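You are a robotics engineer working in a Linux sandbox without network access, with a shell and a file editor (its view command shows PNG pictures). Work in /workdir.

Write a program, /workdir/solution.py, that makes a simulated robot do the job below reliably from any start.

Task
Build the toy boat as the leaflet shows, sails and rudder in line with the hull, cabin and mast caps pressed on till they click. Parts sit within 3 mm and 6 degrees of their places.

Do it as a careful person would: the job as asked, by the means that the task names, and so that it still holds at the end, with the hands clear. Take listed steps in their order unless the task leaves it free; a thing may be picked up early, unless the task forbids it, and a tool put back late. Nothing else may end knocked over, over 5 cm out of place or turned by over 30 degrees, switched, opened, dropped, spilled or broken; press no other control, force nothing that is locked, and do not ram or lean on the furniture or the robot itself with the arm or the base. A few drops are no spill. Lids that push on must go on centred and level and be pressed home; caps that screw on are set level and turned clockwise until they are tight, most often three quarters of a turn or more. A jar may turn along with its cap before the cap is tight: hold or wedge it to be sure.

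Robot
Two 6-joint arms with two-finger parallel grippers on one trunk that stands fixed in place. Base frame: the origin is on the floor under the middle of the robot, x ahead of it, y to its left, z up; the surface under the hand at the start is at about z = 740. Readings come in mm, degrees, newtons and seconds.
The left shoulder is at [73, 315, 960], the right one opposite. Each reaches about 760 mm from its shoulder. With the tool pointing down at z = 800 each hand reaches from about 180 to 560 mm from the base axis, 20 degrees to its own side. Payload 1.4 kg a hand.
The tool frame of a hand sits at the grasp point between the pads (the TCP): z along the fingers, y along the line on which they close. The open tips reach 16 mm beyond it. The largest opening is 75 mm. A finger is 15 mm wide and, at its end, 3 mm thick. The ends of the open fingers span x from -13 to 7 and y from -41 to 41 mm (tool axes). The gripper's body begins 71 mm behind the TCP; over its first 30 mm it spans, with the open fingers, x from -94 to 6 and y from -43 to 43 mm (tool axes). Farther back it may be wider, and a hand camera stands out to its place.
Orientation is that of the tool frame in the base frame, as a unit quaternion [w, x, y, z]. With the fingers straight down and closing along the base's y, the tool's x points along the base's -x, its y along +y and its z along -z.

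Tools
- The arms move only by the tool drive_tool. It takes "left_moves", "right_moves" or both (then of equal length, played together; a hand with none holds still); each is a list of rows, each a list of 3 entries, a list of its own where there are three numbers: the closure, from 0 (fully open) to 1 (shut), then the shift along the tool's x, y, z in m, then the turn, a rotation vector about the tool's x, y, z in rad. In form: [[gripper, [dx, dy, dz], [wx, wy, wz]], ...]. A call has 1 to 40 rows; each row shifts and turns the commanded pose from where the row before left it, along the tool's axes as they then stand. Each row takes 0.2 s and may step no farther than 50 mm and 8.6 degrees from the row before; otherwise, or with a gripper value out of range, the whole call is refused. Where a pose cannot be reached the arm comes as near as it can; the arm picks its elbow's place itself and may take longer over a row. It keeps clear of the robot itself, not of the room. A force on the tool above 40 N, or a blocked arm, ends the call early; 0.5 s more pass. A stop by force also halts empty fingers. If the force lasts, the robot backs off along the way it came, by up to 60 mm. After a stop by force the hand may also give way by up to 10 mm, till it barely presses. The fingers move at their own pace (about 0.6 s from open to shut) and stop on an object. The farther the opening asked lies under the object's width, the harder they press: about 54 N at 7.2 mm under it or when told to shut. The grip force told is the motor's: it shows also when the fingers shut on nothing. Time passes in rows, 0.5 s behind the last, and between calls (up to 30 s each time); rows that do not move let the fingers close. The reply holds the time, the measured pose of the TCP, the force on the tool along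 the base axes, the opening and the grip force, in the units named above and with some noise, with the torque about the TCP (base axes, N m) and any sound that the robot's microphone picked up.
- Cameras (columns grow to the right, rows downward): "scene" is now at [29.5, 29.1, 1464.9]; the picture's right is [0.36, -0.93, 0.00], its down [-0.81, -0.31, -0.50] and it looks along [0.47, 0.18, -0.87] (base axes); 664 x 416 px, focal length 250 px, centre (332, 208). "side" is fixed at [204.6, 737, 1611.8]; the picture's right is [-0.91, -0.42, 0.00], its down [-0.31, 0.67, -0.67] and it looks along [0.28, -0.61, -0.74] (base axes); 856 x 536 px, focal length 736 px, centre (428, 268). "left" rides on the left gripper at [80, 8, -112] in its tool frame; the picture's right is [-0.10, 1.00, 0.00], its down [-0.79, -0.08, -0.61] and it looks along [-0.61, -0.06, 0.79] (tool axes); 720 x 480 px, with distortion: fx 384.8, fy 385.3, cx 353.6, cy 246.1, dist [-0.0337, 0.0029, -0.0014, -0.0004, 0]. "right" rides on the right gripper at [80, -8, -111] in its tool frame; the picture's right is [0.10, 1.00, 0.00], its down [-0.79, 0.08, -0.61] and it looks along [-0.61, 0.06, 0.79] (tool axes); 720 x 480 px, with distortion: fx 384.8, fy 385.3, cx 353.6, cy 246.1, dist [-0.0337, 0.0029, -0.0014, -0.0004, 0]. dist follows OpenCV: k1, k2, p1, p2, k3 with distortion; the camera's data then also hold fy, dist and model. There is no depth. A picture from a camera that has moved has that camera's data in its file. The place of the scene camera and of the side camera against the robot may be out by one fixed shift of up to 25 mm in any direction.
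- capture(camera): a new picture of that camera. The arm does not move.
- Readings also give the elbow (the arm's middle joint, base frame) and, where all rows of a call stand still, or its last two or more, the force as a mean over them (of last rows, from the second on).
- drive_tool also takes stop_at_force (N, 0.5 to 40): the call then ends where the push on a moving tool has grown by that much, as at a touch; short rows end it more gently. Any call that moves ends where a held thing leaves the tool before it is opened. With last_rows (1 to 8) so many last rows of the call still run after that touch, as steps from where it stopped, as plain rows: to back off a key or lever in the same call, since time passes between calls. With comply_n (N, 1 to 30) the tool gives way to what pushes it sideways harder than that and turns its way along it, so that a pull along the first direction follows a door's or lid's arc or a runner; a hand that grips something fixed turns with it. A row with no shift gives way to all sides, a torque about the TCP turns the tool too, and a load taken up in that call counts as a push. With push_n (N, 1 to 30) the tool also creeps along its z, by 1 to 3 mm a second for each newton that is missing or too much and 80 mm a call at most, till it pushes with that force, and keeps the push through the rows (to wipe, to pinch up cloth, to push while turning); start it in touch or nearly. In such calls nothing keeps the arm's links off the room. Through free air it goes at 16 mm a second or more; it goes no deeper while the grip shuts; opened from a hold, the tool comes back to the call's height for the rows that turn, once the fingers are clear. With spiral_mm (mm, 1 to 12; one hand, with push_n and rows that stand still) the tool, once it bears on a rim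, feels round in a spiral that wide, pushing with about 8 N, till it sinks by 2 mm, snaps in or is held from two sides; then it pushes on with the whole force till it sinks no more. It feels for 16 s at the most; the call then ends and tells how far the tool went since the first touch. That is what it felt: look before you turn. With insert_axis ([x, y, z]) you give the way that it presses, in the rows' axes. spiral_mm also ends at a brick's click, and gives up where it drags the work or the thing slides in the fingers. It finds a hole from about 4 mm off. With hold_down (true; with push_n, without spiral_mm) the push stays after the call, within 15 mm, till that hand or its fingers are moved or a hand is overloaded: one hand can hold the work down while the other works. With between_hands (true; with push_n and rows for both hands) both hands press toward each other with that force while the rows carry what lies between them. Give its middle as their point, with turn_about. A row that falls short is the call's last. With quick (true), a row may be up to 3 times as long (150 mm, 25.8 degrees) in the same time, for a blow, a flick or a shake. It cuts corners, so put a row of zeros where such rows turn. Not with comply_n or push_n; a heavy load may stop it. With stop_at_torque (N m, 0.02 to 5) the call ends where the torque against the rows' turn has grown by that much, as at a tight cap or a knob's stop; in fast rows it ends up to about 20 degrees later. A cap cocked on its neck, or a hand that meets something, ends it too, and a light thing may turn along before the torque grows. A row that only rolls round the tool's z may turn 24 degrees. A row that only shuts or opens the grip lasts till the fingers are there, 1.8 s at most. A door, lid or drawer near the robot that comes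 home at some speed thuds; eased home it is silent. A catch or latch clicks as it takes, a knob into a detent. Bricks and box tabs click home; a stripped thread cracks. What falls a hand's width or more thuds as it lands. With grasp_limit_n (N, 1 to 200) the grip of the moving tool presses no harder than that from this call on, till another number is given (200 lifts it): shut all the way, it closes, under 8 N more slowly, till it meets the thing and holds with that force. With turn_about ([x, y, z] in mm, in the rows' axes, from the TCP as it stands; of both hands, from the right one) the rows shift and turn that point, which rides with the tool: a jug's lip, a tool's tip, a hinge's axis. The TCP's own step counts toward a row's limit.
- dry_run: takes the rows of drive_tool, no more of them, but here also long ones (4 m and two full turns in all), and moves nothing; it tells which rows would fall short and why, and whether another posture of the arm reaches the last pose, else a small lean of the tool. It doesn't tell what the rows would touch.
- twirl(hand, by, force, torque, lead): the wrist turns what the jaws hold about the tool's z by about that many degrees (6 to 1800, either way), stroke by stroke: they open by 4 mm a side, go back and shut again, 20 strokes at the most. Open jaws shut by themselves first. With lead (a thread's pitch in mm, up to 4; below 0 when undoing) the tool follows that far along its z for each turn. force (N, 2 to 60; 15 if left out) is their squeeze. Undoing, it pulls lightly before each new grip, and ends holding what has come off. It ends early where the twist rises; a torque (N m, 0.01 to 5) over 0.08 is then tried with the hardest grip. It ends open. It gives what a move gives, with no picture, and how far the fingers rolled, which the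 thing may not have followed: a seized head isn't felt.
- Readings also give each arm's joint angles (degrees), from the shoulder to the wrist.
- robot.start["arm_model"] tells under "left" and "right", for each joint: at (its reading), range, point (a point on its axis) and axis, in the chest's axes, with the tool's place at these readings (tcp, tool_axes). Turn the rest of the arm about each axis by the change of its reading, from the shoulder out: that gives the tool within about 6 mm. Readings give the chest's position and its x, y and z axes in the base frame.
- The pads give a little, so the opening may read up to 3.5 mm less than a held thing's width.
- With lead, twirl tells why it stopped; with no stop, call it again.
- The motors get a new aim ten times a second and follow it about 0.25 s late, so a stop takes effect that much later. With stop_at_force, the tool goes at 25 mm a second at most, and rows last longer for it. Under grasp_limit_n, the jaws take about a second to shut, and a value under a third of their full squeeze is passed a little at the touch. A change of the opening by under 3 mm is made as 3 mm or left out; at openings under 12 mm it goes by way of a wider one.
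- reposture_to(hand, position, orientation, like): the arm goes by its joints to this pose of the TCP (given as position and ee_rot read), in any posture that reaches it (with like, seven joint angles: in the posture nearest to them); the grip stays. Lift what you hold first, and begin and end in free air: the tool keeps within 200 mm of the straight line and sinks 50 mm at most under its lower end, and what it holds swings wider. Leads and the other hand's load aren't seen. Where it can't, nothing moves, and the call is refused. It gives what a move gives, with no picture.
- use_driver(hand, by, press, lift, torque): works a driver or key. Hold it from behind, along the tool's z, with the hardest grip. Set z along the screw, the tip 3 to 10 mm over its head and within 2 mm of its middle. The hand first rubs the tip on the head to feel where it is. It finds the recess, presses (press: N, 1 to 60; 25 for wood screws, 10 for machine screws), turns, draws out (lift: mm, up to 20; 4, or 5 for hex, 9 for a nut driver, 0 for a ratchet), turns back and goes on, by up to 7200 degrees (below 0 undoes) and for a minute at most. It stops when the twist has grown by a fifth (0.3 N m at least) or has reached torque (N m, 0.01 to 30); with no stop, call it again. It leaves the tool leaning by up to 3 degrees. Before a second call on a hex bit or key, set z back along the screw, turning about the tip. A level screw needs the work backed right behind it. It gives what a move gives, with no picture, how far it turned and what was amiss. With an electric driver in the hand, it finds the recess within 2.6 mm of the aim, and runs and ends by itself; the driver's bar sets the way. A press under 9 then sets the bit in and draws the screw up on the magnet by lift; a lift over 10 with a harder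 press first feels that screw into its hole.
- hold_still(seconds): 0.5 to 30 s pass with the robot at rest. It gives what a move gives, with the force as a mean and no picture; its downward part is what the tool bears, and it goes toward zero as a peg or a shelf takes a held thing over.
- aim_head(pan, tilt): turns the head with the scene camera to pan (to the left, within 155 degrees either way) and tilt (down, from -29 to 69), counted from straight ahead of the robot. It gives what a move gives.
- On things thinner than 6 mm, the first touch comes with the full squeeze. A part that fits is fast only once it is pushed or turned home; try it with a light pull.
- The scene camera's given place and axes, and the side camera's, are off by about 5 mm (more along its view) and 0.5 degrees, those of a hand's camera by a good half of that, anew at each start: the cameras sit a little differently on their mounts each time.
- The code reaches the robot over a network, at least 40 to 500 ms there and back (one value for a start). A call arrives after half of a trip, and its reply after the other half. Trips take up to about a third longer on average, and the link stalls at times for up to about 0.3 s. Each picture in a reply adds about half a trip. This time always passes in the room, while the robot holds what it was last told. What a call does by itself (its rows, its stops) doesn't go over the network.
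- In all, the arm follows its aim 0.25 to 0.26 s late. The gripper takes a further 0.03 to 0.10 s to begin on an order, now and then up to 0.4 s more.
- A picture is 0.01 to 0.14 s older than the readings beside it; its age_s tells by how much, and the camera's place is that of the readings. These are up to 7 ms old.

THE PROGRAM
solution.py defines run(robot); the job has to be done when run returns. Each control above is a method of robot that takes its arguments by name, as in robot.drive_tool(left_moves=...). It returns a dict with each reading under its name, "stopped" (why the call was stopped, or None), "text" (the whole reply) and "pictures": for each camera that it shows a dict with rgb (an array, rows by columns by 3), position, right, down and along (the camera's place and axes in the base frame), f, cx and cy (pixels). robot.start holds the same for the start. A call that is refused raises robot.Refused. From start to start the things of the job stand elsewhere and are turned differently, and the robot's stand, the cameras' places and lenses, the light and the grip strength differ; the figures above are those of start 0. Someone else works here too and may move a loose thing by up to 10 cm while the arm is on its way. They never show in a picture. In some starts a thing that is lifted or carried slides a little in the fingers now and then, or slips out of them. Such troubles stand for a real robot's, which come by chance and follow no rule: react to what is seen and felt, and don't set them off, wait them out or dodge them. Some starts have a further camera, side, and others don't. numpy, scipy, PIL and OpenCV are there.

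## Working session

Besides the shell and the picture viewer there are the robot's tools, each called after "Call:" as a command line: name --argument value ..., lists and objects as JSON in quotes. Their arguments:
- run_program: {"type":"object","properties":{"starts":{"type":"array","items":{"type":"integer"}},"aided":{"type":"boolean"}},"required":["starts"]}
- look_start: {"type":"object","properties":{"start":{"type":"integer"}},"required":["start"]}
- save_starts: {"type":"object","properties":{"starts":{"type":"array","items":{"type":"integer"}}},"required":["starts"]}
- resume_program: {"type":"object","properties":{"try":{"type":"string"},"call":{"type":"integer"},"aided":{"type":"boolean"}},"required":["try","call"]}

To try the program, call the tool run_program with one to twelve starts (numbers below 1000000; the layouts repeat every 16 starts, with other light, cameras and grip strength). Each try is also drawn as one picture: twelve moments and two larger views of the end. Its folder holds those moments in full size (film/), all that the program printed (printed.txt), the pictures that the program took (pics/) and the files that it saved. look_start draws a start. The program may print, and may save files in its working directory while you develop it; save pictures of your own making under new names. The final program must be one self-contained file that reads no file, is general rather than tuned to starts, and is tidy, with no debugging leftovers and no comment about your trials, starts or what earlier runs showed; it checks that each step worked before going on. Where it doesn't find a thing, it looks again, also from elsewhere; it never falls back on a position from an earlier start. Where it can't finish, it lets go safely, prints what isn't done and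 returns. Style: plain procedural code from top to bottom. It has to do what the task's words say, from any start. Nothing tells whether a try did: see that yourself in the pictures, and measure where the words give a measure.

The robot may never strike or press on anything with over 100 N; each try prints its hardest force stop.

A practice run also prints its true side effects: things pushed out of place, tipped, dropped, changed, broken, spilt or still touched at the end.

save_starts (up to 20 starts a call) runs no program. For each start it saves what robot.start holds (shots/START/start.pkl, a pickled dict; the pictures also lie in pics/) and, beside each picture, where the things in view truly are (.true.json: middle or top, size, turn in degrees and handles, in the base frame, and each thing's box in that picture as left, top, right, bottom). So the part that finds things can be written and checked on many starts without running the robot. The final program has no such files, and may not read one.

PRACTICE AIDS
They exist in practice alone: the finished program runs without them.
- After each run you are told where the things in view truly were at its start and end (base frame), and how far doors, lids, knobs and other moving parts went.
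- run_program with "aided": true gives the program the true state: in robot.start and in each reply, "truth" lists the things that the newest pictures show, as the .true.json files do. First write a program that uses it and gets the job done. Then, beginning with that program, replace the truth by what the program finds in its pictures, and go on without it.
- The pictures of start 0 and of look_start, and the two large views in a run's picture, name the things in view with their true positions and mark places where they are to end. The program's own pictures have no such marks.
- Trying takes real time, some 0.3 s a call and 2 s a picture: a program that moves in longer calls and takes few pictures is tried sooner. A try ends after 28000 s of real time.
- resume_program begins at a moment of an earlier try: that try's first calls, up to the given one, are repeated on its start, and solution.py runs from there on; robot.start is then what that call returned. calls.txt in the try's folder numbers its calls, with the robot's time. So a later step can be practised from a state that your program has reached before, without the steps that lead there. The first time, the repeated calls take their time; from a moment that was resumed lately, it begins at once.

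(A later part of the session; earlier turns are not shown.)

```bash
cd /workdir && cat src/d_arm.py && cat mk.sh sl.sh && cat src/x_run.py && ls runs | tail -8
```

```text
# ---------------------------------------------------------------- the arms

LOW, HIGH = np.array([-145, -38, 30, -82, 12, -114.0]), np.array([160, 110, 168, 82, 168, 114.0])
LINKS = np.array([(0, 0, 0), (20, 0, 0), (0, 0, 264), (245, 0, 60), (0, 0, -74), (0, 0, 0)], float)
ZERO = np.array([0, 0, 90, 90, 90, 0.0])
DOWN = np.diag([-1.0, 1.0, -1.0])
FLANGE = pose(DOWN @ (44, 0, 166.3), DOWN)
STIFFNESS = np.array([8, 8, 6, 0.24, 0.24, 0.24])  # N m for each degree
WIDE = 75.0


def make_arm(robot, name, side):
    """An arm as a chain of frames, with one for each error that lies between its readings and the truth."""
    arm = Bag(name=name, side=side, closure=0.0, held=None, joints=[], slacks=[], balance=130.0,
              axes=np.array([(0, 0, -side), (0, 1, 0), (0, 1, 0), (0, 1, 0), (side, 0, 0), (0, 0, side)], float),
              stand=pose(np.round(robot.start["chest position"], -1) + (60, side * 300, 0)))
    arm.base = link = loosen(frame(arm.stand), 8, 0.7)
    for axis, spread in zip(arm.axes, (1, 1.5, 1.5, 3, 3, 3)):
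        arm.joints.append(frame(pose(), link))
        link = loosen(frame(pose(), arm.joints[-1]), 0, np.abs(axis) * spread)
        arm.slacks.append(link)
    arm.tool = loosen(frame(FLANGE, link), 0.8, 0.15)
    arm.fingers = [frame(pose(), arm.tool, finger_shape(sign, sign == side), "finger") for sign in (1, -1)]
    arm.hand = arm.fingers + [frame(pose(), arm.tool, PALM, "palm")]
    arm.limbs = [frame(pose(), parent, shape, "limb") for parent, shape in
                 ((arm.tool, CAMERA), (arm.slacks[3], WRIST), (arm.slacks[2], FOREARM), (arm.slacks[1], UPPER_ARM))]
    take_readings(arm, robot.start)
    camera = camera_pose(robot.start["pictures"][name])
    arm.mount = pose((80, side * 7.9, -111.5), (inv(arm.reading) @ camera)[:3, :3])
    arm.skew = pose((arm.reading @ arm.mount - camera)[:3, 3])
    arm.eye = loosen(frame(arm.mount, arm.tool), 2.5, 0.2)
    return arm


def camera_pose(picture):
    axes = np.stack([picture["right"], picture["down"], picture["along"]], 1)
    return pose(picture["position"], Rotation.from_matrix(axes).as_matrix())


def take_readings(arm, reply):
    w, x, y, z = reply[arm.name + "_ee_rot"]
    set_reading(arm, pose(reply[arm.name + "_position"], Rotation.from_quat([x, y, z, w]).as_matrix()))
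    arm.opening, arm.force = reply[arm.name + "_opening"], np.array(reply[arm.name + "_contact_force"])
    for finger, sign in zip(arm.fingers, (1, -1)):
        finger.T = pose((0, sign * arm.opening / 2, 0))


def set_reading(arm, T):
    arm.reading, arm.q = T, solve(arm, inv(arm.stand) @ T)
    for joint, step in zip(arm.joints, steps(arm, arm.q)):
        joint.T = step


def steps(arm, q):
    return pose(LINKS, rot((q - ZERO)[..., None] * arm.axes))


def chain(arm, q, true=True):
    """The poses of the six joints and of the tool at these joint readings: truly, or as they would be read."""
    T, poses, step = arm.base.T if true else arm.stand, [], steps(arm, q)
    for i, slack in enumerate(arm.slacks):
        T = T @ step[..., i, :, :] @ (slack.T if true else pose())
        poses.append(T)
    return np.stack(poses + [T @ (arm.tool.T if true else FLANGE)], -3)


def solve(arm, T):
    """Joint angles for tool poses against the arm's stand; beyond its reach the elbow comes out straight."""
    mirror = np.diag([1.0, -arm.side, 1.0, 1.0])
    T = mirror @ T @ inv(FLANGE) @ mirror
    first = np.arctan2(T[..., 1, 3], T[..., 0, 3])
    R = rot(np.degrees(first)[..., None] * -UP) @ T[..., :3, :3]
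    lean = np.arctan2(R[..., 0, 2], R[..., 2, 2])
    x, z = np.hypot(T[..., 0, 3], T[..., 1, 3]) + 74 * np.sin(lean) - 20, T[..., 2, 3] + 74 * np.cos(lean)
    upper, fore = 264, np.hypot(245, 60)
    bend = np.arccos(np.clip((x * x + z * z - upper ** 2 - fore ** 2) / (2 * upper * fore), -1, 1))
    second = np.arctan2(x, z) - np.arctan2(fore * np.sin(bend), upper + fore * np.cos(bend))
    third = bend + np.arctan2(60, 245)
    return np.degrees(np.stack([first, second, third, lean + np.pi - second - third,
                                np.arccos(np.clip(-R[..., 1, 2], -1, 1)), -np.arctan2(R[..., 1, 0], R[..., 1, 1])], -1))


def joints_for(arm, T):
    """The joint readings at which the tool truly has these poses."""
    slack = np.array([rotvec(f.T) @ axis for f, axis in zip(arm.slacks, arm.axes)])
    return solve(arm, inv(arm.base.T) @ T @ inv(arm.tool.T) @ FLANGE) - slack


def leeway(q):
    """By how many degrees the tightest joint stays inside its range, or the wrist off the first joint's axis."""
    upper, fore, hand = np.moveaxis(np.radians(np.cumsum(q[..., 1:4], -1)), -1, 0)
    radius = 20 + 264 * np.sin(upper) + 245 * np.sin(fore) - 60 * np.cos(fore) + 74 * np.sin(hand)
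    return np.minimum(np.minimum(q - LOW, HIGH - q).min(-1), (radius - 70) / 4)


def softness(arm, point):
    """By how many degrees each joint gives way for each newton with which the hand presses down on a point."""
    poses = chain(arm, arm.q)[:6]
    axes = (poses[:, :3, :3] @ arm.axes[..., None])[..., 0]
    return np.cross(point - poses[:, :3, 3], axes)[:, 2] / 1000 / STIFFNESS


def aimed(p, heading, pitch=0.0):
    """A tool pose: the fingers point down, leaning by pitch toward the heading, and close across it."""
    R = rot(np.multiply.outer(heading, UP)) @ rot(np.multiply.outer(pitch, (0, -1.0, 0))) @ DOWN
    return pose(p, R)


def rows_through(arm, poses):
    """Rows that take the tool from the first of these poses through the others."""
    moves = untwist(inv(poses[:-1]) @ poses[1:])
    return [[arm.closure, (d[:3] / 1000).tolist(), np.radians(d[3:]).tolist()] for d in moves]


def still(arm, count):
    return [[arm.closure, [0, 0, 0], [0, 0, 0]]] * count


def apart(A, B):
    """How far two poses differ, in mm, with a degree counted as 2 mm."""
    return np.linalg.norm(untwist(inv(A) @ B) * (1, 1, 1, 2, 2, 2), axis=-1)


def shake(arm, moved):
    """The play in the joints settles anew with every move."""
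    share = np.exp(-moved / 80) * (0.85 if moved > 0.7 else 0.99)
    arm.tool.T = FLANGE @ twist(share * untwist(inv(FLANGE) @ arm.tool.T))
    fade(arm.tool, share)
    stir(arm.tool, 0.8 * np.sqrt(1 - share ** 2), 0.15 * np.sqrt(1 - share ** 2))


def listen(cell, reply):
    """Note that the snap-on part that is nearest to a hand has clicked home or popped off."""
    for sound in re.findall(r"\b(snap|click|pop)\b", reply["text"]):
        tools = np.array([world(arm.tool)[:3, 3] for arm in cell.arms])
        part = min([cell.cabin] + cell.caps, key=lambda p: np.linalg.norm(tools - world(p)[:3, 3], axis=1).min())
        part.fast = sound != "pop"


def drive(cell, moves, **options):
    """Play rows on one or both arms and take in the readings."""
    count = max(len(rows) for rows in moves.values())
    for first in range(0, count, 40):
        reply = cell.robot.drive_tool(**{arm.name + "_moves": (rows + still(arm, count - len(rows)))[first:first + 40]
                                         for arm, rows in moves.items()}, **options)
        for arm in cell.arms:
            before = arm.reading
            take_readings(arm, reply)
            shake(arm, apart(before, arm.reading))
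        listen(cell, reply)
        if reply["stopped"]:
            break
    return reply
#!/bin/bash
# mk.sh ["RUN_start@call ..."] [upto] [runner]
cd /workdir; S=""; for a in $1; do S="$S $(realpath $(ls runs/${a%@*}/state_$(printf %04d ${a#*@})_* | head -1))"; done
echo "RESUME='${S# }'; UPTO=${2:-99}" > /tmp/cfg.py; ./build.sh /tmp/cfg.py src/x_log.py ${3:-src/x_run.py}
#!/bin/bash
# short log
grep -v "seek \|^\[[0-9 ]*\]    \| off \|pressed\|look v\|attitude\|== state trouble" /workdir/runs/$1*/log.txt | cut -c1-160 | sed -n "${2:-1},${3:-60}p"
def upgraded(robot):
    new=make_cell(Bag(start=pickle.load(open('/workdir/shots/0/start.pkl','rb')))); nsteps=leaflet(new)
    cell=load_state(RESUME,robot); by={}
    for t in new.things: by.setdefault(t.name,t)
    for a in cell.things: b=by[a.name]; a.holds,a.rests,a.shape,a.lift,a.makeshifts=b.holds,b.rests,b.shape,b.lift,b.makeshifts; a.balked=[]; a.__dict__.setdefault('fast',root_of(a) is cell.hull)
    if not hasattr(cell,'eyes'): cell.eyes=[loosen(frame(pose()),0,0) for _ in range(3)]
    for k,v in new.__dict__.items(): cell.__dict__.setdefault(k,v)
    for a in cell.steps:
        b=min((s for s in nsteps if s.part.name==a.part.name),key=lambda s:np.abs(s.seat.T-a.seat.T).max())
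        a.__dict__.update({k:v for k,v in b.__dict__.items() if k not in('part','seat','mast','fast')}); a.seat.T=b.seat.T
    for a in cell.arms:
        if a.held: a.way=min(a.held.holds,key=lambda w:np.linalg.norm(w.nip-a.way.nip)+abs(w.width-a.way.width))
    return cell
def nearest_state(robot):
    def miss(p):
        cell=load_state(p,None); return sum(np.linalg.norm(a.reading[:3,3]-robot.start[a.name+'_position']) for a in cell.arms)
    best=min(RESUME.split(),key=miss); print('state',best,round(miss(best),1)); BELIEF.frames=[]; BELIEF.cover=np.zeros((0,0)); return best
def run(robot):
    global RESUME
    if RESUME: RESUME=nearest_state(robot)
    robot=Spy(robot)
    cell=upgraded(robot) if RESUME else make_cell(robot)
    CELL[0]=cell
    if not RESUME:
        cell.steps=leaflet(cell); cell.stage=0
    else:
        back_off(cell)
        if cell.stage>2: cell.stage=2+next((i for i,s in enumerate(cell.steps) if not s.part.fast),len(cell.steps))
    steps=cell.steps; first=cell.stage
    tasks=[('survey',survey),('moor',moor)]+[(st.part.name.split()[-1],fit_part,st) for st in steps]+[('review',review),('park',park)]
    try:
        while cell.stage-first<UPTO and cell.stage<len(tasks):
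            name,*task=tasks[cell.stage]; persist(cell,*task); cell.stage+=1; save_state(cell,name)
        print('DONE',cell.stage,COUNT[1])
    except Trouble as t:
        print('FAILED',name,t); P('FAILED',name,t)
        for task in (empty_hands,park): persist(cell,task,tries=2)
    finally: report(cell)
053_start501
053_start503
053_start504
053_start505
053_start506
053_start508
053_start510
053_start511
```

```bash
cd /workdir && cat src/x_log.py; ls runs/053_start506; grep -n "" runs/053_start506/log.txt | sed -n 1,140p | cut -c1-200
```

```text
import pickle, time, os, sys
np.set_printoptions(precision=1,suppress=True,linewidth=200)
LOG=open('log.txt','w'); T0=time.time(); COUNT=[0,0]; CELL=[None]
def P(*a): print(f'[{COUNT[1]} {time.time()-T0:.0f}]',*a,file=LOG,flush=True)
def draw(v,lines,s=1):
    im=np.ascontiguousarray(np.clip(v.rgb[:,:,::-1]*125,0,255).astype(np.uint8))
    im=cv2.resize(im,None,fx=2,fy=2,interpolation=cv2.INTER_CUBIC)
    for o in lines:
        if o.view is not v: continue
        for k,q in enumerate(project(v,apply(world(o.body),o.point))):
            good=abs(o.miss[k])<1.2 and o.sure[k]>.12
            cv2.circle(im,tuple(np.round(((q+.5)*2-.5)*16).astype(int)),20,(0,255,0) if good else (255,0,255),-1,cv2.LINE_AA,4)
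    return im[::-1,::-1] if v.rgb.shape[1]==720 else im
def note(kind,*a):
    if kind=='look':
        views,lines,bodies=a; COUNT[0]+=1; txt=[]
        for i,v in enumerate(views):
            cv2.imwrite(f'v{COUNT[0]:03d}_{i}.jpg',draw(v,lines))
            mine=[o for o in lines if o.view is v]
            txt.append(' '.join('%s %d/%.2f'%(b.name.replace(' ','_'),*support(mine,[b])) for b in bodies if any(o.body is b for o in mine)))
        P(f'look v{COUNT[0]:03d}',' || '.join(txt))
    elif kind=='seek':
        t,score,good,share,v,lines=a
        if share>.5: P('seek',t.name,'%.2f %d %.2f'%(score,good,share),t.T[:3,3],round(yaw_of(t.T)))
    elif kind=='travel':
        arm,goal,way=a
        if np.abs(goal-arm.q).max()>2.5: P('travel',arm.name,len(way),goal,arm.q-goal)
    elif kind=='in hand':
        thing,arm,mm=a
        if mm>1: P('in hand',apply(NIP@thing.T,arm.way.nip),np.round(np.degrees(np.arctan2(*-thing.T[[0,2],2])),1),np.round(np.degrees(np.arcsin(thing.T[1,2])),1))
    elif kind=='TROUBLE':
        P('TROUBLE',a[0]); print('TROUBLE',COUNT[1],a[0]); save_state(a[1],'trouble')
    else: P(kind,*[np.round(x,1) if isinstance(x,(float,np.floating)) else x for x in a])
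class Spy:
    def __init__(s,robot): s.robot=robot; s.start=robot.start; s.Refused=robot.Refused; s.truth={}
    def __getattr__(s,name):
        f=getattr(s.robot,name)
        def call(**k):
            r=f(**k); COUNT[1]+=1
            for t in r.get('truth',[]):
                c=np.array(t['centre']); old=s.truth.setdefault(t['name'],[])
                if t['name'] not in ('leaflet',) and all(np.linalg.norm(c-o)>(12 if t['name']!='mast' else 6) for o in old):
                    if len(old) and not any(a.held and a.held.name.split()[-1] in t['name'] for a in CELL[0].arms): P('  truth',t['name'],c,t['yaw'],t['tilt'])
                    old.append(c)
            extra=[l for l in r.get('text','').split('\n') if not l.startswith(('left_','right_','left joints','right joints','chest','head','time_s','stops so far','every row')) and l.strip()]
            if extra and name!='capture': P('  says',' / '.join(extra)[:330])
            return r
        return call
def save_state(cell,tag):
    robot=cell.robot; cell.robot=None
    pickle.dump((plain(cell),),open(f'state_{COUNT[1]:04d}_{tag}.pkl','wb')); cell.robot=robot; P('== state',tag)
def plain(cell):
    seen={}; out=[]
    def enc(x):
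        if isinstance(x,Bag):
            if id(x) not in seen:
                seen[id(x)]=len(out); d={}; out.append(d); d.update({k:enc(v) for k,v in x.__dict__.items()})
            return ('@bag',seen[id(x)])
        if isinstance(x,list): return [enc(v) for v in x]
        if isinstance(x,tuple): return tuple(enc(v) for v in x)
        return x
    return enc([cell,BELIEF]),out,COUNT[1]
def load_state(path,robot):
    root,out,n=pickle.load(open(path,'rb'))[0]; bags=[Bag() for _ in out]
    def dec(x):
        if isinstance(x,tuple) and len(x)==2 and isinstance(x[0],str) and x[0]=='@bag': return bags[x[1]]
        if isinstance(x,list): return [dec(v) for v in x]
        if isinstance(x,tuple): return tuple(dec(v) for v in x)
        return x
    for b,d in zip(bags,out): b.__dict__.update({k:dec(v) for k,v in d.items()})
    cell,belief=dec(root); BELIEF.__dict__.update(belief.__dict__); cell.robot=robot; COUNT[1]=n
    return cell
def report(cell):
    for t in cell.things: T=world(t); P('  ',t.name,t.known,T[:3,3],round(yaw_of(T),1),round(tilt_of(T),1),doubt(t))
    for a in cell.arms: P('  ',a.name,untwist(inv(a.stand)@a.base.T),np.array([rotvec(f.T)@x for f,x in zip(a.slacks,a.axes)]),untwist(inv(a.mount)@a.eye.T),doubt(a.tool,cell.hull))
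calls.txt
film
film.png
log.txt
pics
printed.txt
solution.py
state_0032_survey.pkl
state_0052_moor.pkl
state_0089_ballast.pkl
state_0227_trouble.pkl
state_0241_trouble.pkl
state_0391_trouble.pkl
state_0534_trouble.pkl
state_0678_trouble.pkl
state_0821_trouble.pkl
state_0920_cabin.pkl
state_1030_trouble.pkl
state_1062_trouble.pkl
state_1174_rudder.pkl
state_1223_ring.pkl
state_1270_mast.pkl
state_1328_mast.pkl
state_1405_sail.pkl
state_1469_sail.pkl
state_1514_cap.pkl
state_1585_cap.pkl
state_1605_review.pkl
state_1607_park.pkl
v001_0.jpg
v002_0.jpg
v003_0.jpg
v004_0.jpg
v005_0.jpg
v006_0.jpg
v007_0.jpg
v008_0.jpg
v009_0.jpg
v010_0.jpg
v011_0.jpg
v012_0.jpg
v013_0.jpg
v014_0.jpg
v015_0.jpg
v015_1.jpg
v016_0.jpg
v016_1.jpg
v017_0.jpg
v017_1.jpg
v018_0.jpg
v018_1.jpg
v019_0.jpg
v019_1.jpg
v020_0.jpg
v020_1.jpg
v021_0.jpg
v022_0.jpg
v023_0.jpg
v024_0.jpg
v025_0.jpg
v025_1.jpg
v026_0.jpg
v026_1.jpg
v027_0.jpg
v027_1.jpg
v028_0.jpg
v028_1.jpg
v029_0.jpg
v029_1.jpg
v030_0.jpg
v030_1.jpg
v031_0.jpg
v031_1.jpg
v032_0.jpg
v032_1.jpg
v033_0.jpg
v033_1.jpg
v034_0.jpg
v034_1.jpg
v035_0.jpg
v035_1.jpg
v036_0.jpg
v036_1.jpg
v037_0.jpg
v037_1.jpg
v038_0.jpg
v038_1.jpg
v039_0.jpg
v039_1.jpg
v040_0.jpg
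v040_1.jpg
v041_0.jpg
v041_1.jpg
v042_0.jpg
v042_1.jpg
v043_0.jpg
v043_1.jpg
v044_0.jpg
v044_1.jpg
v045_0.jpg
v045_1.jpg
v046_0.jpg
v046_1.jpg
v047_0.jpg
v047_1.jpg
v048_0.jpg
v048_1.jpg
v049_0.jpg
v049_1.jpg
v050_0.jpg
v050_1.jpg
v051_0.jpg
v051_1.jpg
v052_0.jpg
v052_1.jpg
v053_0.jpg
v053_1.jpg
v054_0.jpg
v054_1.jpg
v055_0.jpg
v055_1.jpg
v056_0.jpg
v057_0.jpg
v058_0.jpg
v059_0.jpg
v060_0.jpg
v061_0.jpg
v062_0.jpg
v063_0.jpg
v063_1.jpg
v063_2.jpg
v064_0.jpg
v065_0.jpg
v066_0.jpg
v067_0.jpg
v067_1.jpg
v068_0.jpg
v068_1.jpg
v069_0.jpg
v069_1.jpg
v070_0.jpg
v070_1.jpg
v071_0.jpg
v071_1.jpg
v072_0.jpg
v072_1.jpg
v073_0.jpg
v073_1.jpg
v074_0.jpg
v074_1.jpg
v075_0.jpg
v075_1.jpg
v076_0.jpg
v076_1.jpg
v077_0.jpg
v077_1.jpg
v078_0.jpg
v078_1.jpg
v079_0.jpg
v079_1.jpg
v080_0.jpg
v080_1.jpg
v081_0.jpg
v081_1.jpg
v082_0.jpg
v082_1.jpg
v083_0.jpg
v083_1.jpg
v084_0.jpg
v084_1.jpg
v085_0.jpg
v085_1.jpg
v086_0.jpg
v086_1.jpg
v087_0.jpg
v087_1.jpg
v088_0.jpg
v088_1.jpg
v089_0.jpg
v089_1.jpg
v090_0.jpg
v090_1.jpg
v091_0.jpg
v091_1.jpg
v092_0.jpg
v092_1.jpg
v093_0.jpg
v093_1.jpg
v094_0.jpg
v094_1.jpg
v095_0.jpg
v095_1.jpg
v096_0.jpg
v096_1.jpg
v097_0.jpg
v097_1.jpg
v098_0.jpg
v099_0.jpg
v100_0.jpg
v101_0.jpg
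v102_0.jpg
v103_0.jpg
v104_0.jpg
v104_1.jpg
v105_0.jpg
v105_1.jpg
v106_0.jpg
v106_1.jpg
v107_0.jpg
v107_1.jpg
v108_0.jpg
v108_1.jpg
v109_0.jpg
v109_1.jpg
v110_0.jpg
v110_1.jpg
v111_0.jpg
v111_1.jpg
v112_0.jpg
v112_1.jpg
v113_0.jpg
v113_1.jpg
v114_0.jpg
v114_1.jpg
v115_0.jpg
v115_1.jpg
v116_0.jpg
v116_1.jpg
v117_0.jpg
v117_1.jpg
v118_0.jpg
v118_1.jpg
v119_0.jpg
v119_1.jpg
v120_0.jpg
v120_1.jpg
v121_0.jpg
v121_1.jpg
v122_0.jpg
v122_1.jpg
v123_0.jpg
v123_1.jpg
v124_0.jpg
v124_1.jpg
v125_0.jpg
v125_1.jpg
v126_0.jpg
v126_1.jpg
v127_0.jpg
v127_1.jpg
v128_0.jpg
v128_1.jpg
v129_0.jpg
v129_1.jpg
v130_0.jpg
v130_1.jpg
v131_0.jpg
v131_1.jpg
v132_0.jpg
v132_1.jpg
v133_0.jpg
v133_1.jpg
v134_0.jpg
v134_1.jpg
v135_0.jpg
v136_0.jpg
v137_0.jpg
v138_0.jpg
v139_0.jpg
v140_0.jpg
v141_0.jpg
v141_1.jpg
v142_0.jpg
v142_1.jpg
v143_0.jpg
v143_1.jpg
v144_0.jpg
v144_1.jpg
v145_0.jpg
v145_1.jpg
v146_0.jpg
v146_1.jpg
v147_0.jpg
v147_1.jpg
v148_0.jpg
v148_1.jpg
v149_0.jpg
v149_1.jpg
v150_0.jpg
v150_1.jpg
v151_0.jpg
v151_1.jpg
v152_0.jpg
v152_1.jpg
v153_0.jpg
v153_1.jpg
v154_0.jpg
v154_1.jpg
v155_0.jpg
v155_1.jpg
v156_0.jpg
v156_1.jpg
v157_0.jpg
v157_1.jpg
v158_0.jpg
v158_1.jpg
v159_0.jpg
v159_1.jpg
v160_0.jpg
v160_1.jpg
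v161_0.jpg
v161_1.jpg
v162_0.jpg
v162_1.jpg
v163_0.jpg
v163_1.jpg
v164_0.jpg
v164_1.jpg
v165_0.jpg
v165_1.jpg
v166_0.jpg
v166_1.jpg
v167_0.jpg
v167_1.jpg
v168_0.jpg
v168_1.jpg
v169_0.jpg
v169_1.jpg
v170_0.jpg
v170_1.jpg
v171_0.jpg
v171_1.jpg
v172_0.jpg
v173_0.jpg
v174_0.jpg
v175_0.jpg
v176_0.jpg
v177_0.jpg
v178_0.jpg
v178_1.jpg
v179_0.jpg
v179_1.jpg
v180_0.jpg
v180_1.jpg
v181_0.jpg
v181_1.jpg
v182_0.jpg
v182_1.jpg
v183_0.jpg
v183_1.jpg
v184_0.jpg
v184_1.jpg
v185_0.jpg
v185_1.jpg
v186_0.jpg
v186_1.jpg
v187_0.jpg
v187_1.jpg
v188_0.jpg
v188_1.jpg
v189_0.jpg
v189_1.jpg
v190_0.jpg
v190_1.jpg
v191_0.jpg
v191_1.jpg
v192_0.jpg
v192_1.jpg
v193_0.jpg
v193_1.jpg
v194_0.jpg
v194_1.jpg
v195_0.jpg
v195_1.jpg
v196_0.jpg
v196_1.jpg
v197_0.jpg
v197_1.jpg
v198_0.jpg
v198_1.jpg
v199_0.jpg
v199_1.jpg
v200_0.jpg
v200_1.jpg
v201_0.jpg
v201_1.jpg
v202_0.jpg
v202_1.jpg
v203_0.jpg
v203_1.jpg
v204_0.jpg
v204_1.jpg
v205_0.jpg
v205_1.jpg
v206_0.jpg
v206_1.jpg
v207_0.jpg
v207_1.jpg
v208_0.jpg
v208_1.jpg
v209_0.jpg
v210_0.jpg
v211_0.jpg
v212_0.jpg
v213_0.jpg
v214_0.jpg
v215_0.jpg
v215_1.jpg
v216_0.jpg
v216_1.jpg
v217_0.jpg
v217_1.jpg
v218_0.jpg
v218_1.jpg
v219_0.jpg
v219_1.jpg
v220_0.jpg
v220_1.jpg
v221_0.jpg
v221_1.jpg
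v222_0.jpg
v222_1.jpg
v223_0.jpg
v223_1.jpg
v224_0.jpg
v224_1.jpg
v225_0.jpg
v225_1.jpg
v226_0.jpg
v226_1.jpg
v227_0.jpg
v227_1.jpg
v228_0.jpg
v228_1.jpg
v229_0.jpg
v229_1.jpg
v230_0.jpg
v231_0.jpg
v232_0.jpg
v233_0.jpg
v233_1.jpg
v234_0.jpg
v234_1.jpg
v235_0.jpg
v235_1.jpg
v236_0.jpg
v236_1.jpg
v237_0.jpg
v237_1.jpg
v238_0.jpg
v238_1.jpg
v239_0.jpg
v239_1.jpg
v240_0.jpg
v240_1.jpg
v241_0.jpg
v241_1.jpg
v242_0.jpg
v242_1.jpg
v243_0.jpg
v243_1.jpg
v244_0.jpg
v244_1.jpg
v245_0.jpg
v245_1.jpg
v246_0.jpg
v246_1.jpg
v247_0.jpg
v247_1.jpg
v248_0.jpg
v248_1.jpg
v249_0.jpg
v249_1.jpg
v250_0.jpg
v250_1.jpg
v251_0.jpg
v251_1.jpg
v252_0.jpg
v252_1.jpg
v253_0.jpg
v253_1.jpg
v254_0.jpg
v254_1.jpg
v255_0.jpg
v255_1.jpg
v256_0.jpg
v256_1.jpg
v257_0.jpg
v257_1.jpg
v258_0.jpg
v258_1.jpg
v259_0.jpg
v259_1.jpg
v260_0.jpg
v260_1.jpg
v261_0.jpg
v261_1.jpg
v262_0.jpg
v262_1.jpg
v263_0.jpg
v263_1.jpg
v264_0.jpg
v264_1.jpg
v265_0.jpg
v265_1.jpg
v266_0.jpg
v266_1.jpg
v267_0.jpg
v267_1.jpg
v268_0.jpg
v268_1.jpg
v269_0.jpg
v269_1.jpg
v270_0.jpg
v270_1.jpg
v271_0.jpg
v271_1.jpg
v272_0.jpg
v272_1.jpg
v273_0.jpg
v273_1.jpg
v274_0.jpg
v275_0.jpg
v276_0.jpg
v277_0.jpg
v277_1.jpg
v277_2.jpg
v278_0.jpg
v279_0.jpg
v280_0.jpg
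v281_0.jpg
v282_0.jpg
v283_0.jpg
v284_0.jpg
v285_0.jpg
v286_0.jpg
v287_0.jpg
v288_0.jpg
v289_0.jpg
v290_0.jpg
v291_0.jpg
v292_0.jpg
v293_0.jpg
v294_0.jpg
v295_0.jpg
v296_0.jpg
v297_0.jpg
v297_1.jpg
v297_2.jpg
v298_0.jpg
v298_1.jpg
v298_2.jpg
v299_0.jpg
v299_1.jpg
v299_2.jpg
v300_0.jpg
v300_1.jpg
v300_2.jpg
v301_0.jpg
v301_1.jpg
v301_2.jpg
v302_0.jpg
v302_1.jpg
v302_2.jpg
v303_0.jpg
v303_1.jpg
v303_2.jpg
v304_0.jpg
v304_1.jpg
v304_2.jpg
v305_0.jpg
v305_1.jpg
v305_2.jpg
v306_0.jpg
v306_1.jpg
v306_2.jpg
v307_0.jpg
v308_0.jpg
v309_0.jpg
v310_0.jpg
v311_0.jpg
v312_0.jpg
v313_0.jpg
v313_1.jpg
v314_0.jpg
v314_1.jpg
v315_0.jpg
v315_1.jpg
v316_0.jpg
v316_1.jpg
v317_0.jpg
v317_1.jpg
v318_0.jpg
v318_1.jpg
v319_0.jpg
v319_1.jpg
v320_0.jpg
v320_1.jpg
v321_0.jpg
v321_1.jpg
v322_0.jpg
v322_1.jpg
v323_0.jpg
v323_1.jpg
v324_0.jpg
v324_1.jpg
v325_0.jpg
v326_0.jpg
v327_0.jpg
v328_0.jpg
v329_0.jpg
v330_0.jpg
v331_0.jpg
v331_1.jpg
v332_0.jpg
v332_1.jpg
v333_0.jpg
v333_1.jpg
v334_0.jpg
v334_1.jpg
v335_0.jpg
v335_1.jpg
v336_0.jpg
v336_1.jpg
v337_0.jpg
v337_1.jpg
v338_0.jpg
v338_1.jpg
v339_0.jpg
v339_1.jpg
v340_0.jpg
v341_0.jpg
v342_0.jpg
v343_0.jpg
v343_1.jpg
v344_0.jpg
v344_1.jpg
v345_0.jpg
v345_1.jpg
v346_0.jpg
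v346_1.jpg
v347_0.jpg
v347_1.jpg
v348_0.jpg
v348_1.jpg
v349_0.jpg
v349_1.jpg
v350_0.jpg
v350_1.jpg
v351_0.jpg
v352_0.jpg
v353_0.jpg
v354_0.jpg
v354_1.jpg
v355_0.jpg
v355_1.jpg
v356_0.jpg
v356_1.jpg
v357_0.jpg
v357_1.jpg
v358_0.jpg
v358_1.jpg
v359_0.jpg
v359_1.jpg
v360_0.jpg
v360_1.jpg
v361_0.jpg
v361_1.jpg
v362_0.jpg
v362_1.jpg
v363_0.jpg
v363_1.jpg
v364_0.jpg
v364_1.jpg
v365_0.jpg
v366_0.jpg
v367_0.jpg
v368_0.jpg
v368_1.jpg
v369_0.jpg
v369_1.jpg
v370_0.jpg
v370_1.jpg
v371_0.jpg
v371_1.jpg
v372_0.jpg
v372_1.jpg
v373_0.jpg
v373_1.jpg
v374_0.jpg
v374_1.jpg
v375_0.jpg
v375_1.jpg
v376_0.jpg
v376_1.jpg
v377_0.jpg
v377_1.jpg
v378_0.jpg
v378_1.jpg
v379_0.jpg
v379_1.jpg
v380_0.jpg
v380_1.jpg
v381_0.jpg
v381_1.jpg
v382_0.jpg
v382_1.jpg
v383_0.jpg
v383_1.jpg
v384_0.jpg
v384_1.jpg
v385_0.jpg
v386_0.jpg
v387_0.jpg
v388_0.jpg
v388_1.jpg
v389_0.jpg
v389_1.jpg
v390_0.jpg
v390_1.jpg
v391_0.jpg
v391_1.jpg
v392_0.jpg
v392_1.jpg
v393_0.jpg
v393_1.jpg
v394_0.jpg
v394_1.jpg
v395_0.jpg
v395_1.jpg
v396_0.jpg
v396_1.jpg
v397_0.jpg
v398_0.jpg
v399_0.jpg
v400_0.jpg
v401_0.jpg
v402_0.jpg
v403_0.jpg
v403_1.jpg
v404_0.jpg
v404_1.jpg
v405_0.jpg
v405_1.jpg
v406_0.jpg
v406_1.jpg
v407_0.jpg
v407_1.jpg
v408_0.jpg
v409_0.jpg
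v410_0.jpg
v411_0.jpg
v411_1.jpg
v412_0.jpg
v412_1.jpg
v413_0.jpg
v413_1.jpg
v414_0.jpg
v414_1.jpg
v415_0.jpg
v415_1.jpg
v416_0.jpg
v416_1.jpg
v417_0.jpg
v417_1.jpg
v418_0.jpg
v418_1.jpg
v419_0.jpg
v419_1.jpg
v420_0.jpg
v420_1.jpg
v421_0.jpg
v421_1.jpg
v422_0.jpg
v422_1.jpg
v423_0.jpg
v423_1.jpg
v424_0.jpg
v425_0.jpg
v425_1.jpg
v426_0.jpg
v426_1.jpg
1:[1 1]   truth mast [430. 465. 827.] -61.0 0
2:[1 1]   truth mast cap [446. -28. 750.] 62.0 0
3:[6 30] seek rigging block 0.68 121 0.98 [468.1 504.3 740. ] -62
4:[6 52] seek hull 0.83 84 1.00 [411.8 220.2 740. ] 27
5:[6 52] seek hull 0.74 71 0.77 [367.6 196.8 740. ] -152
6:[10 67] look v001 hull 125/0.86 rigging_block 145/0.99 mast 56/0.82 mast 74/0.96 red_sail 71/0.95 white_sail 90/0.97 rudder 53/0.96
7:[10 70] seek ballast 0.67 35 0.97 [614.3 256.7 740. ] 0
8:[10 70] seek ballast 0.53 3 1.00 [448.  410.8 740. ] 0
9:[10 71] seek mast cap 0.36 2 1.00 [446.9 408.9 740. ] 0
10:[10 72] seek mast cap 0.36 2 1.00 [446.9 408.9 740. ] 0
11:[14 78] look v002 hull 271/0.97 rigging_block 98/0.96 mast 67/0.99 mast 75/0.97 red_sail 64/0.97 white_sail 78/0.97 rudder 34/0.92
12:[14 79] seek cabin 0.74 45 0.88 [649.1 -61.6 740. ] 141
13:[14 79] seek cabin 0.63 32 0.65 [653.6 -64.  740. ] 162
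14:[14 79] seek cabin 0.61 33 0.51 [649.3 -56.  740. ] 51
15:[14 80] seek life ring 0.71 16 0.84 [611.8  51.6 740. ] 0
16:[14 81] seek mast cap 0.78 24 1.00 [433.4  41.9 740. ] 0
17:[14 81] seek mast cap 0.74 24 0.96 [450.8 -28.1 740. ] 0
18:[14 82] seek mast cap 0.78 17 1.00 [433.4  42.  740. ] 0
19:[14 82] seek mast cap 0.74 24 0.96 [450.8 -28.1 740. ] 0
20:[18 89] look v003 hull 314/0.96 rigging_block 51/0.98 mast 19/0.90 rudder 63/0.89
21:[24 100] look v004 hull 287/0.91 rigging_block 60/0.95 mast 50/0.96 mast 45/0.88 red_sail 52/0.96 white_sail 50/0.89 rudder 39/0.87
22:[26 102] look v005 hull 283/0.89 rigging_block 63/1.00 mast 51/0.98 mast 45/0.88 red_sail 50/0.93 white_sail 49/0.88 rudder 39/0.87
23:[30 107] look v006 hull 178/0.90 rigging_block 45/0.94 mast 35/0.95 mast 41/1.00 red_sail 30/0.91 white_sail 47/0.94 rudder 26/0.84
24:[32 110] == state survey
25:[32 112] berth [310.  60.] -90.0 19.9 7.7 8.3 False
26:[35 116] look v007 hull 364/0.96
27:[37 118] look v008 hull 393/0.98
28:[39 119] at grip hull [ 0.1  0.8  0.9 -0.3 -0.  -0.2]
29:[40 120] gripped 19.6 20
30:[42 123] look v009 hull 377/0.95
31:[42 123] in hand [-1.4  0.  -0.7] 19.9 0.3
32:[45 131] look v010 hull 380/0.95
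33:[45 131] in hand [-1.4  0.  -0.7] 19.9 0.3
34:[49 135] down [308.4  59.9 739.4] 0.4
35:[52 137] look v011 hull 385/0.98
36:[52 138] berth [308.6  60. ] -90.2 5.4 6.8 7.4 True
37:[52 138] == state moor
38:[52 139] plan ballast left 2.6 [  0. -28.   0.] -75.2 [ 0.   0.  27.5]
39:[55 142] look v012 ballast 79/1.00
40:[58 144] look v013 ballast 88/1.00
41:[60 145] at grip ballast [ 0.7  0.  -0.6  0.2  0.4  0.2]
42:[61 147] gripped 23.1 23.6
43:[63 149] look v014 ballast 76/0.95
44:[63 149] in hand [-0.1 -0.1  0. ] 27.4 0.1
45:[70 160] look v015 ballast 61/0.82 hull 333/0.99 || ballast 21/0.95 hull 225/0.74
46:[70 160] in hand [ 0.4 -0.  -1. ] 27.9 -0.2
47:[70 160] off [-3.1  0.7] 20.8 1.1 0.0 False [0.5 0.3 0.4]
48:[74 165] look v016 ballast 71/0.89 hull 362/0.99 || ballast 13/0.54 hull 202/0.72
49:[74 165] off [-0.3 -0.8] 7.1 0.3 0.0 False [0.5 0.2 0.4]
50:[78 169] look v017 ballast 69/0.86 hull 359/0.96 || ballast 12/0.57 hull 195/0.71
51:[78 169] off [-0.1 -0.3] 3.5 0.1 0.0 False [0.4 0.2 0.3]
52:[81 173] look v018 ballast 44/0.90 hull 371/0.96 || ballast 9/0.82 hull 188/0.71
53:[81 173] off [ 0.2 -0.1] -3.7 0.2 0.0 False [0.5 0.2 0.4]
54:[85 178] look v019 ballast 28/0.85 hull 416/0.96 || ballast 4/1.00 hull 173/0.71
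55:[85 178] off [-0.1  0.3] -17.4 0.1 0.0 False [0.6 0.2 0.4]
56:[89 182] look v020 hull 333/0.99 ballast 32/0.82 || hull 225/0.72 ballast 16/0.89
57:[89 182] seen on ballast hull 48.0 0.84 0/0.00 1
58:[89 182] result ballast [0.2 0.2] 0.3 0.1 0.0 False
59:[89 182] == state ballast
60:[89 182] plan cabin left 3.9 [ 78.9  -0.  161.8] 89.7 [ 0.  0. 11.]
61:[94 187] look v021 cabin 170/0.90
62:[97 189] look v022 cabin 62/0.35
63:[97 190] look v023 cabin 158/0.94
64:[102 193] at grip cabin [ 0.4 -0.8 -0.2  0.2 -0.1  0.1]
65:[103 194] gripped 43.0 43
66:[106 198] look v024 cabin 94/0.72
67:[106 198] in hand [-1.8  0.2  0.1] 51.3 -0.1
68:[113 211] look v025 cabin 118/0.97 hull 339/0.91 ballast 16/0.89 || cabin 86/0.81 hull 298/0.78 ballast 22/0.79
69:[113 211] in hand [-3.7 -0.   2.9] 52.5 0.0
70:[113 211] off [-1.6 -3.8] 18.4 1.3 0.4 False [0.5 0.4 0.2]
71:[117 216] look v026 cabin 84/0.83 hull 381/0.87 || cabin 95/0.88 hull 283/0.77 ballast 2/0.33
72:[117 216] off [-0.6  1.5] 3.2 0.1 -0.2 False [0.4 0.4 0.2]
73:[121 220] look v027 cabin 88/0.87 hull 385/0.90 ballast 2/0.67 || cabin 92/0.83 hull 294/0.79 ballast 4/0.50
74:[121 220] off [-0.6  0.4] 5.0 0.4 -0.2 False [0.4 0.3 0.2]
75:[125 225] look v028 cabin 85/0.86 hull 380/0.89 ballast 0/0.00 || cabin 96/0.87 hull 285/0.77 ballast 4/0.50
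76:[125 225] off [-0.5 -0.6] 4.4 0.5 -0.2 False [0.4 0.3 0.2]
77:[129 230] look v029 cabin 93/0.92 hull 390/0.92 ballast 1/0.33 || cabin 88/0.80 hull 288/0.78 ballast 5/0.62
78:[129 230] off [0.1 0.2] 5.3 0.2 -0.1 False [0.4 0.3 0.2]
79:[132 235] look v030 cabin 60/0.82 hull 308/0.87 || cabin 83/0.74 hull 277/0.77 ballast 0/0.00
80:[132 235] off [-3.7 -2. ] -0.7 0.6 -0.4 True [0.4 0.3 0.2]
81:[136 240] look v031 cabin 128/0.91 hull 380/0.87 || cabin 103/0.93 hull 285/0.78 ballast 2/0.29
82:[136 240] off [-0.9  1.3] 4.2 0.3 -0.1 False [0.4 0.3 0.2]
83:[140 246] look v032 cabin 94/0.85 hull 351/0.86 || cabin 79/0.84 hull 285/0.79 ballast 2/0.50
84:[140 246] off [ 1.6 -0.8] 1.5 0.4 0.2 False [0.4 0.3 0.2]
85:[144 250] look v033 cabin 131/0.94 hull 384/0.88 ballast 0/0.00 || cabin 99/0.90 hull 288/0.78 ballast 4/0.50
86:[144 250] off [ 0.1 -1.3] 4.5 0.1 -0.1 False [0.3 0.2 0.2]
87:[148 255] look v034 cabin 131/0.94 hull 381/0.89 ballast 0/0.00 || cabin 98/0.89 hull 293/0.79 ballast 6/0.67
88:[148 255] off [-1.3  0. ] 5.5 0.4 -0.2 False [0.3 0.2 0.2]
89:[152 260] look v035 cabin 127/0.91 hull 377/0.83 || cabin 100/0.90 hull 293/0.80 ballast 4/0.57
90:[152 260] off [-1.   0.8] 3.9 0.1 -0.1 False [0.3 0.2 0.2]
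91:[156 266] look v036 cabin 129/0.93 hull 368/0.84 ballast 2/0.67 || cabin 97/0.88 hull 288/0.78 ballast 5/0.62
92:[156 266] off [0.9 0.1] 4.8 0.1 -0.0 False [0.3 0.2 0.2]
93:[160 271] look v037 cabin 110/0.87 hull 367/0.87 ballast 0/0.00 || cabin 100/0.92 hull 293/0.80 ballast 3/0.50
94:[160 271] off [0.9 0.4] 3.5 0.2 -0.0 False [0.3 0.2 0.2]
95:[164 276] look v038 cabin 127/0.91 hull 375/0.85 ballast 4/1.00 || cabin 99/0.91 hull 291/0.79 ballast 5/0.62
96:[164 276] off [-0.1 -0.4] 4.8 0.2 0.0 False [0.3 0.2 0.2]
97:[167 281] look v039 cabin 51/0.80 hull 283/0.82 || cabin 86/0.76 hull 283/0.78 ballast 1/0.50
98:[167 281] off [-3.4 -2.1] -0.7 0.8 -0.4 True [0.5 0.3 0.2]
99:[171 287] look v040 cabin 128/0.91 hull 289/0.87 || cabin 103/0.95 hull 291/0.78 ballast 3/0.50
100:[171 287] off [-1.   1.9] 4.0 0.3 0.1 False [0.4 0.2 0.2]
101:[175 294] look v041 cabin 130/0.93 hull 379/0.88 ballast 0/0.00 || cabin 98/0.90 hull 291/0.78 ballast 4/0.57
102:[175 294] off [ 0. -0.] 4.6 0.6 0.1 False [0.4 0.2 0.2]
103:[178 299] look v042 cabin 42/0.72 hull 250/0.76 || cabin 72/0.65 hull 271/0.79 ballast 1/0.50
104:[178 299] off [-2.9 -1.5] -0.7 0.8 -0.6 True [0.5 0.3 0.2]
105:[182 304] look v043 cabin 91/0.88 hull 286/0.84 ballast 0/0.00 || cabin 83/0.87 hull 287/0.78 ballast 1/0.25
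106:[182 304] off [-0.9 -0.2] 2.2 0.6 -0.2 False [0.4 0.3 0.2]
107:[186 309] look v044 cabin 94/0.90 hull 364/0.88 ballast 0/0.00 || cabin 90/0.87 hull 287/0.78 ballast 2/0.40
108:[186 309] off [ 0.4 -0.6] 2.9 0.4 0.1 False [0.4 0.3 0.2]
109:[190 314] look v045 cabin 98/0.91 hull 281/0.82 || cabin 97/0.90 hull 288/0.78 ballast 3/0.43
110:[190 314] off [-0.  0.] 4.3 0.3 0.1 False [0.4 0.2 0.2]
111:[193 319] look v046 cabin 39/0.63 hull 205/0.64 || cabin 92/0.82 hull 279/0.81 ballast 1/0.50
112:[193 319] off [-1.2 -1.3] -0.6 0.7 -0.6 True [0.5 0.3 0.2]
113:[197 324] look v047 cabin 95/0.87 hull 296/0.84 || cabin 97/0.90 hull 287/0.78 ballast 3/0.50
114:[197 324] off [-1.7  1.4] 4.0 0.4 -0.0 False [0.4 0.3 0.2]
115:[201 329] look v048 cabin 92/0.88 hull 291/0.86 || cabin 94/0.88 hull 292/0.79 ballast 2/0.40
116:[201 329] off [-0.1 -0.2] 3.8 0.3 -0.0 False [0.4 0.3 0.2]
117:[204 334] look v049 cabin 39/0.67 hull 249/0.79 || cabin 81/0.73 hull 282/0.82 ballast 1/0.50
118:[204 334] off [-1.8 -1.6] -0.7 0.7 -0.4 True [0.5 0.3 0.2]
119:[208 339] look v050 cabin 69/0.82 hull 250/0.81 || cabin 76/0.86 hull 287/0.79 ballast 1/0.33
120:[208 339] off [ 0.2 -0.3] 2.2 0.3 -0.1 False [0.4 0.3 0.2]
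121:[211 343] look v051 cabin 43/0.69 hull 249/0.78 || cabin 78/0.69 hull 282/0.82 ballast 1/0.50
122:[211 343] off [-2.6 -2.7] -0.6 0.4 -0.4 True [0.5 0.3 0.2]
123:[215 349] look v052 cabin 84/0.83 hull 329/0.81 || cabin 96/0.93 hull 283/0.77 ballast 1/0.20
124:[215 349] off [ 0.6 -0.4] 2.9 0.4 -0.1 False [0.4 0.3 0.2]
125:[219 353] look v053 cabin 88/0.89 hull 272/0.83 ballast 1/0.33 || cabin 98/0.91 hull 283/0.77 ballast 2/0.40
126:[219 353] off [ 0.2 -1.3] 3.5 0.3 0.0 False [0.4 0.3 0.2]
127:[223 358] look v054 cabin 94/0.89 hull 273/0.82 || cabin 100/0.94 hull 287/0.78 ballast 2/0.40
128:[223 358] off [-0.7  0.9] 3.3 0.2 -0.0 False [0.4 0.2 0.2]
129:[227 363] look v055 cabin 98/0.92 hull 265/0.79 || cabin 102/0.94 hull 284/0.77 ballast 3/0.50
130:[227 363] TROUBLE the cabin does not go in
131:[227 363] == state trouble
132:[229 365] look v056 cabin 161/0.96
133:[229 365] in hand [-1.1 -0.1  0.1] 58.3 0.2
134:[231 379] travel right 2 [ 49.4  56.9  70.2  13.2  61.1 -26.8] [-111.4  -56.5   28.1   58.6   28.6   26.7]
135:[234 383] look v057 cabin 162/0.96
136:[234 383] in hand [-0.9 -0.1 -0.3] 58.1 0.2
137:[237 387] down [ 396.2 -206.2  744.4] 7.4
138:[238 388]   truth boat cabin [ 393. -210.  751.] -89.0 0
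139:[241 390] look v058 cabin 69/0.40
140:[241 390] look v059 cabin 86/0.50
```

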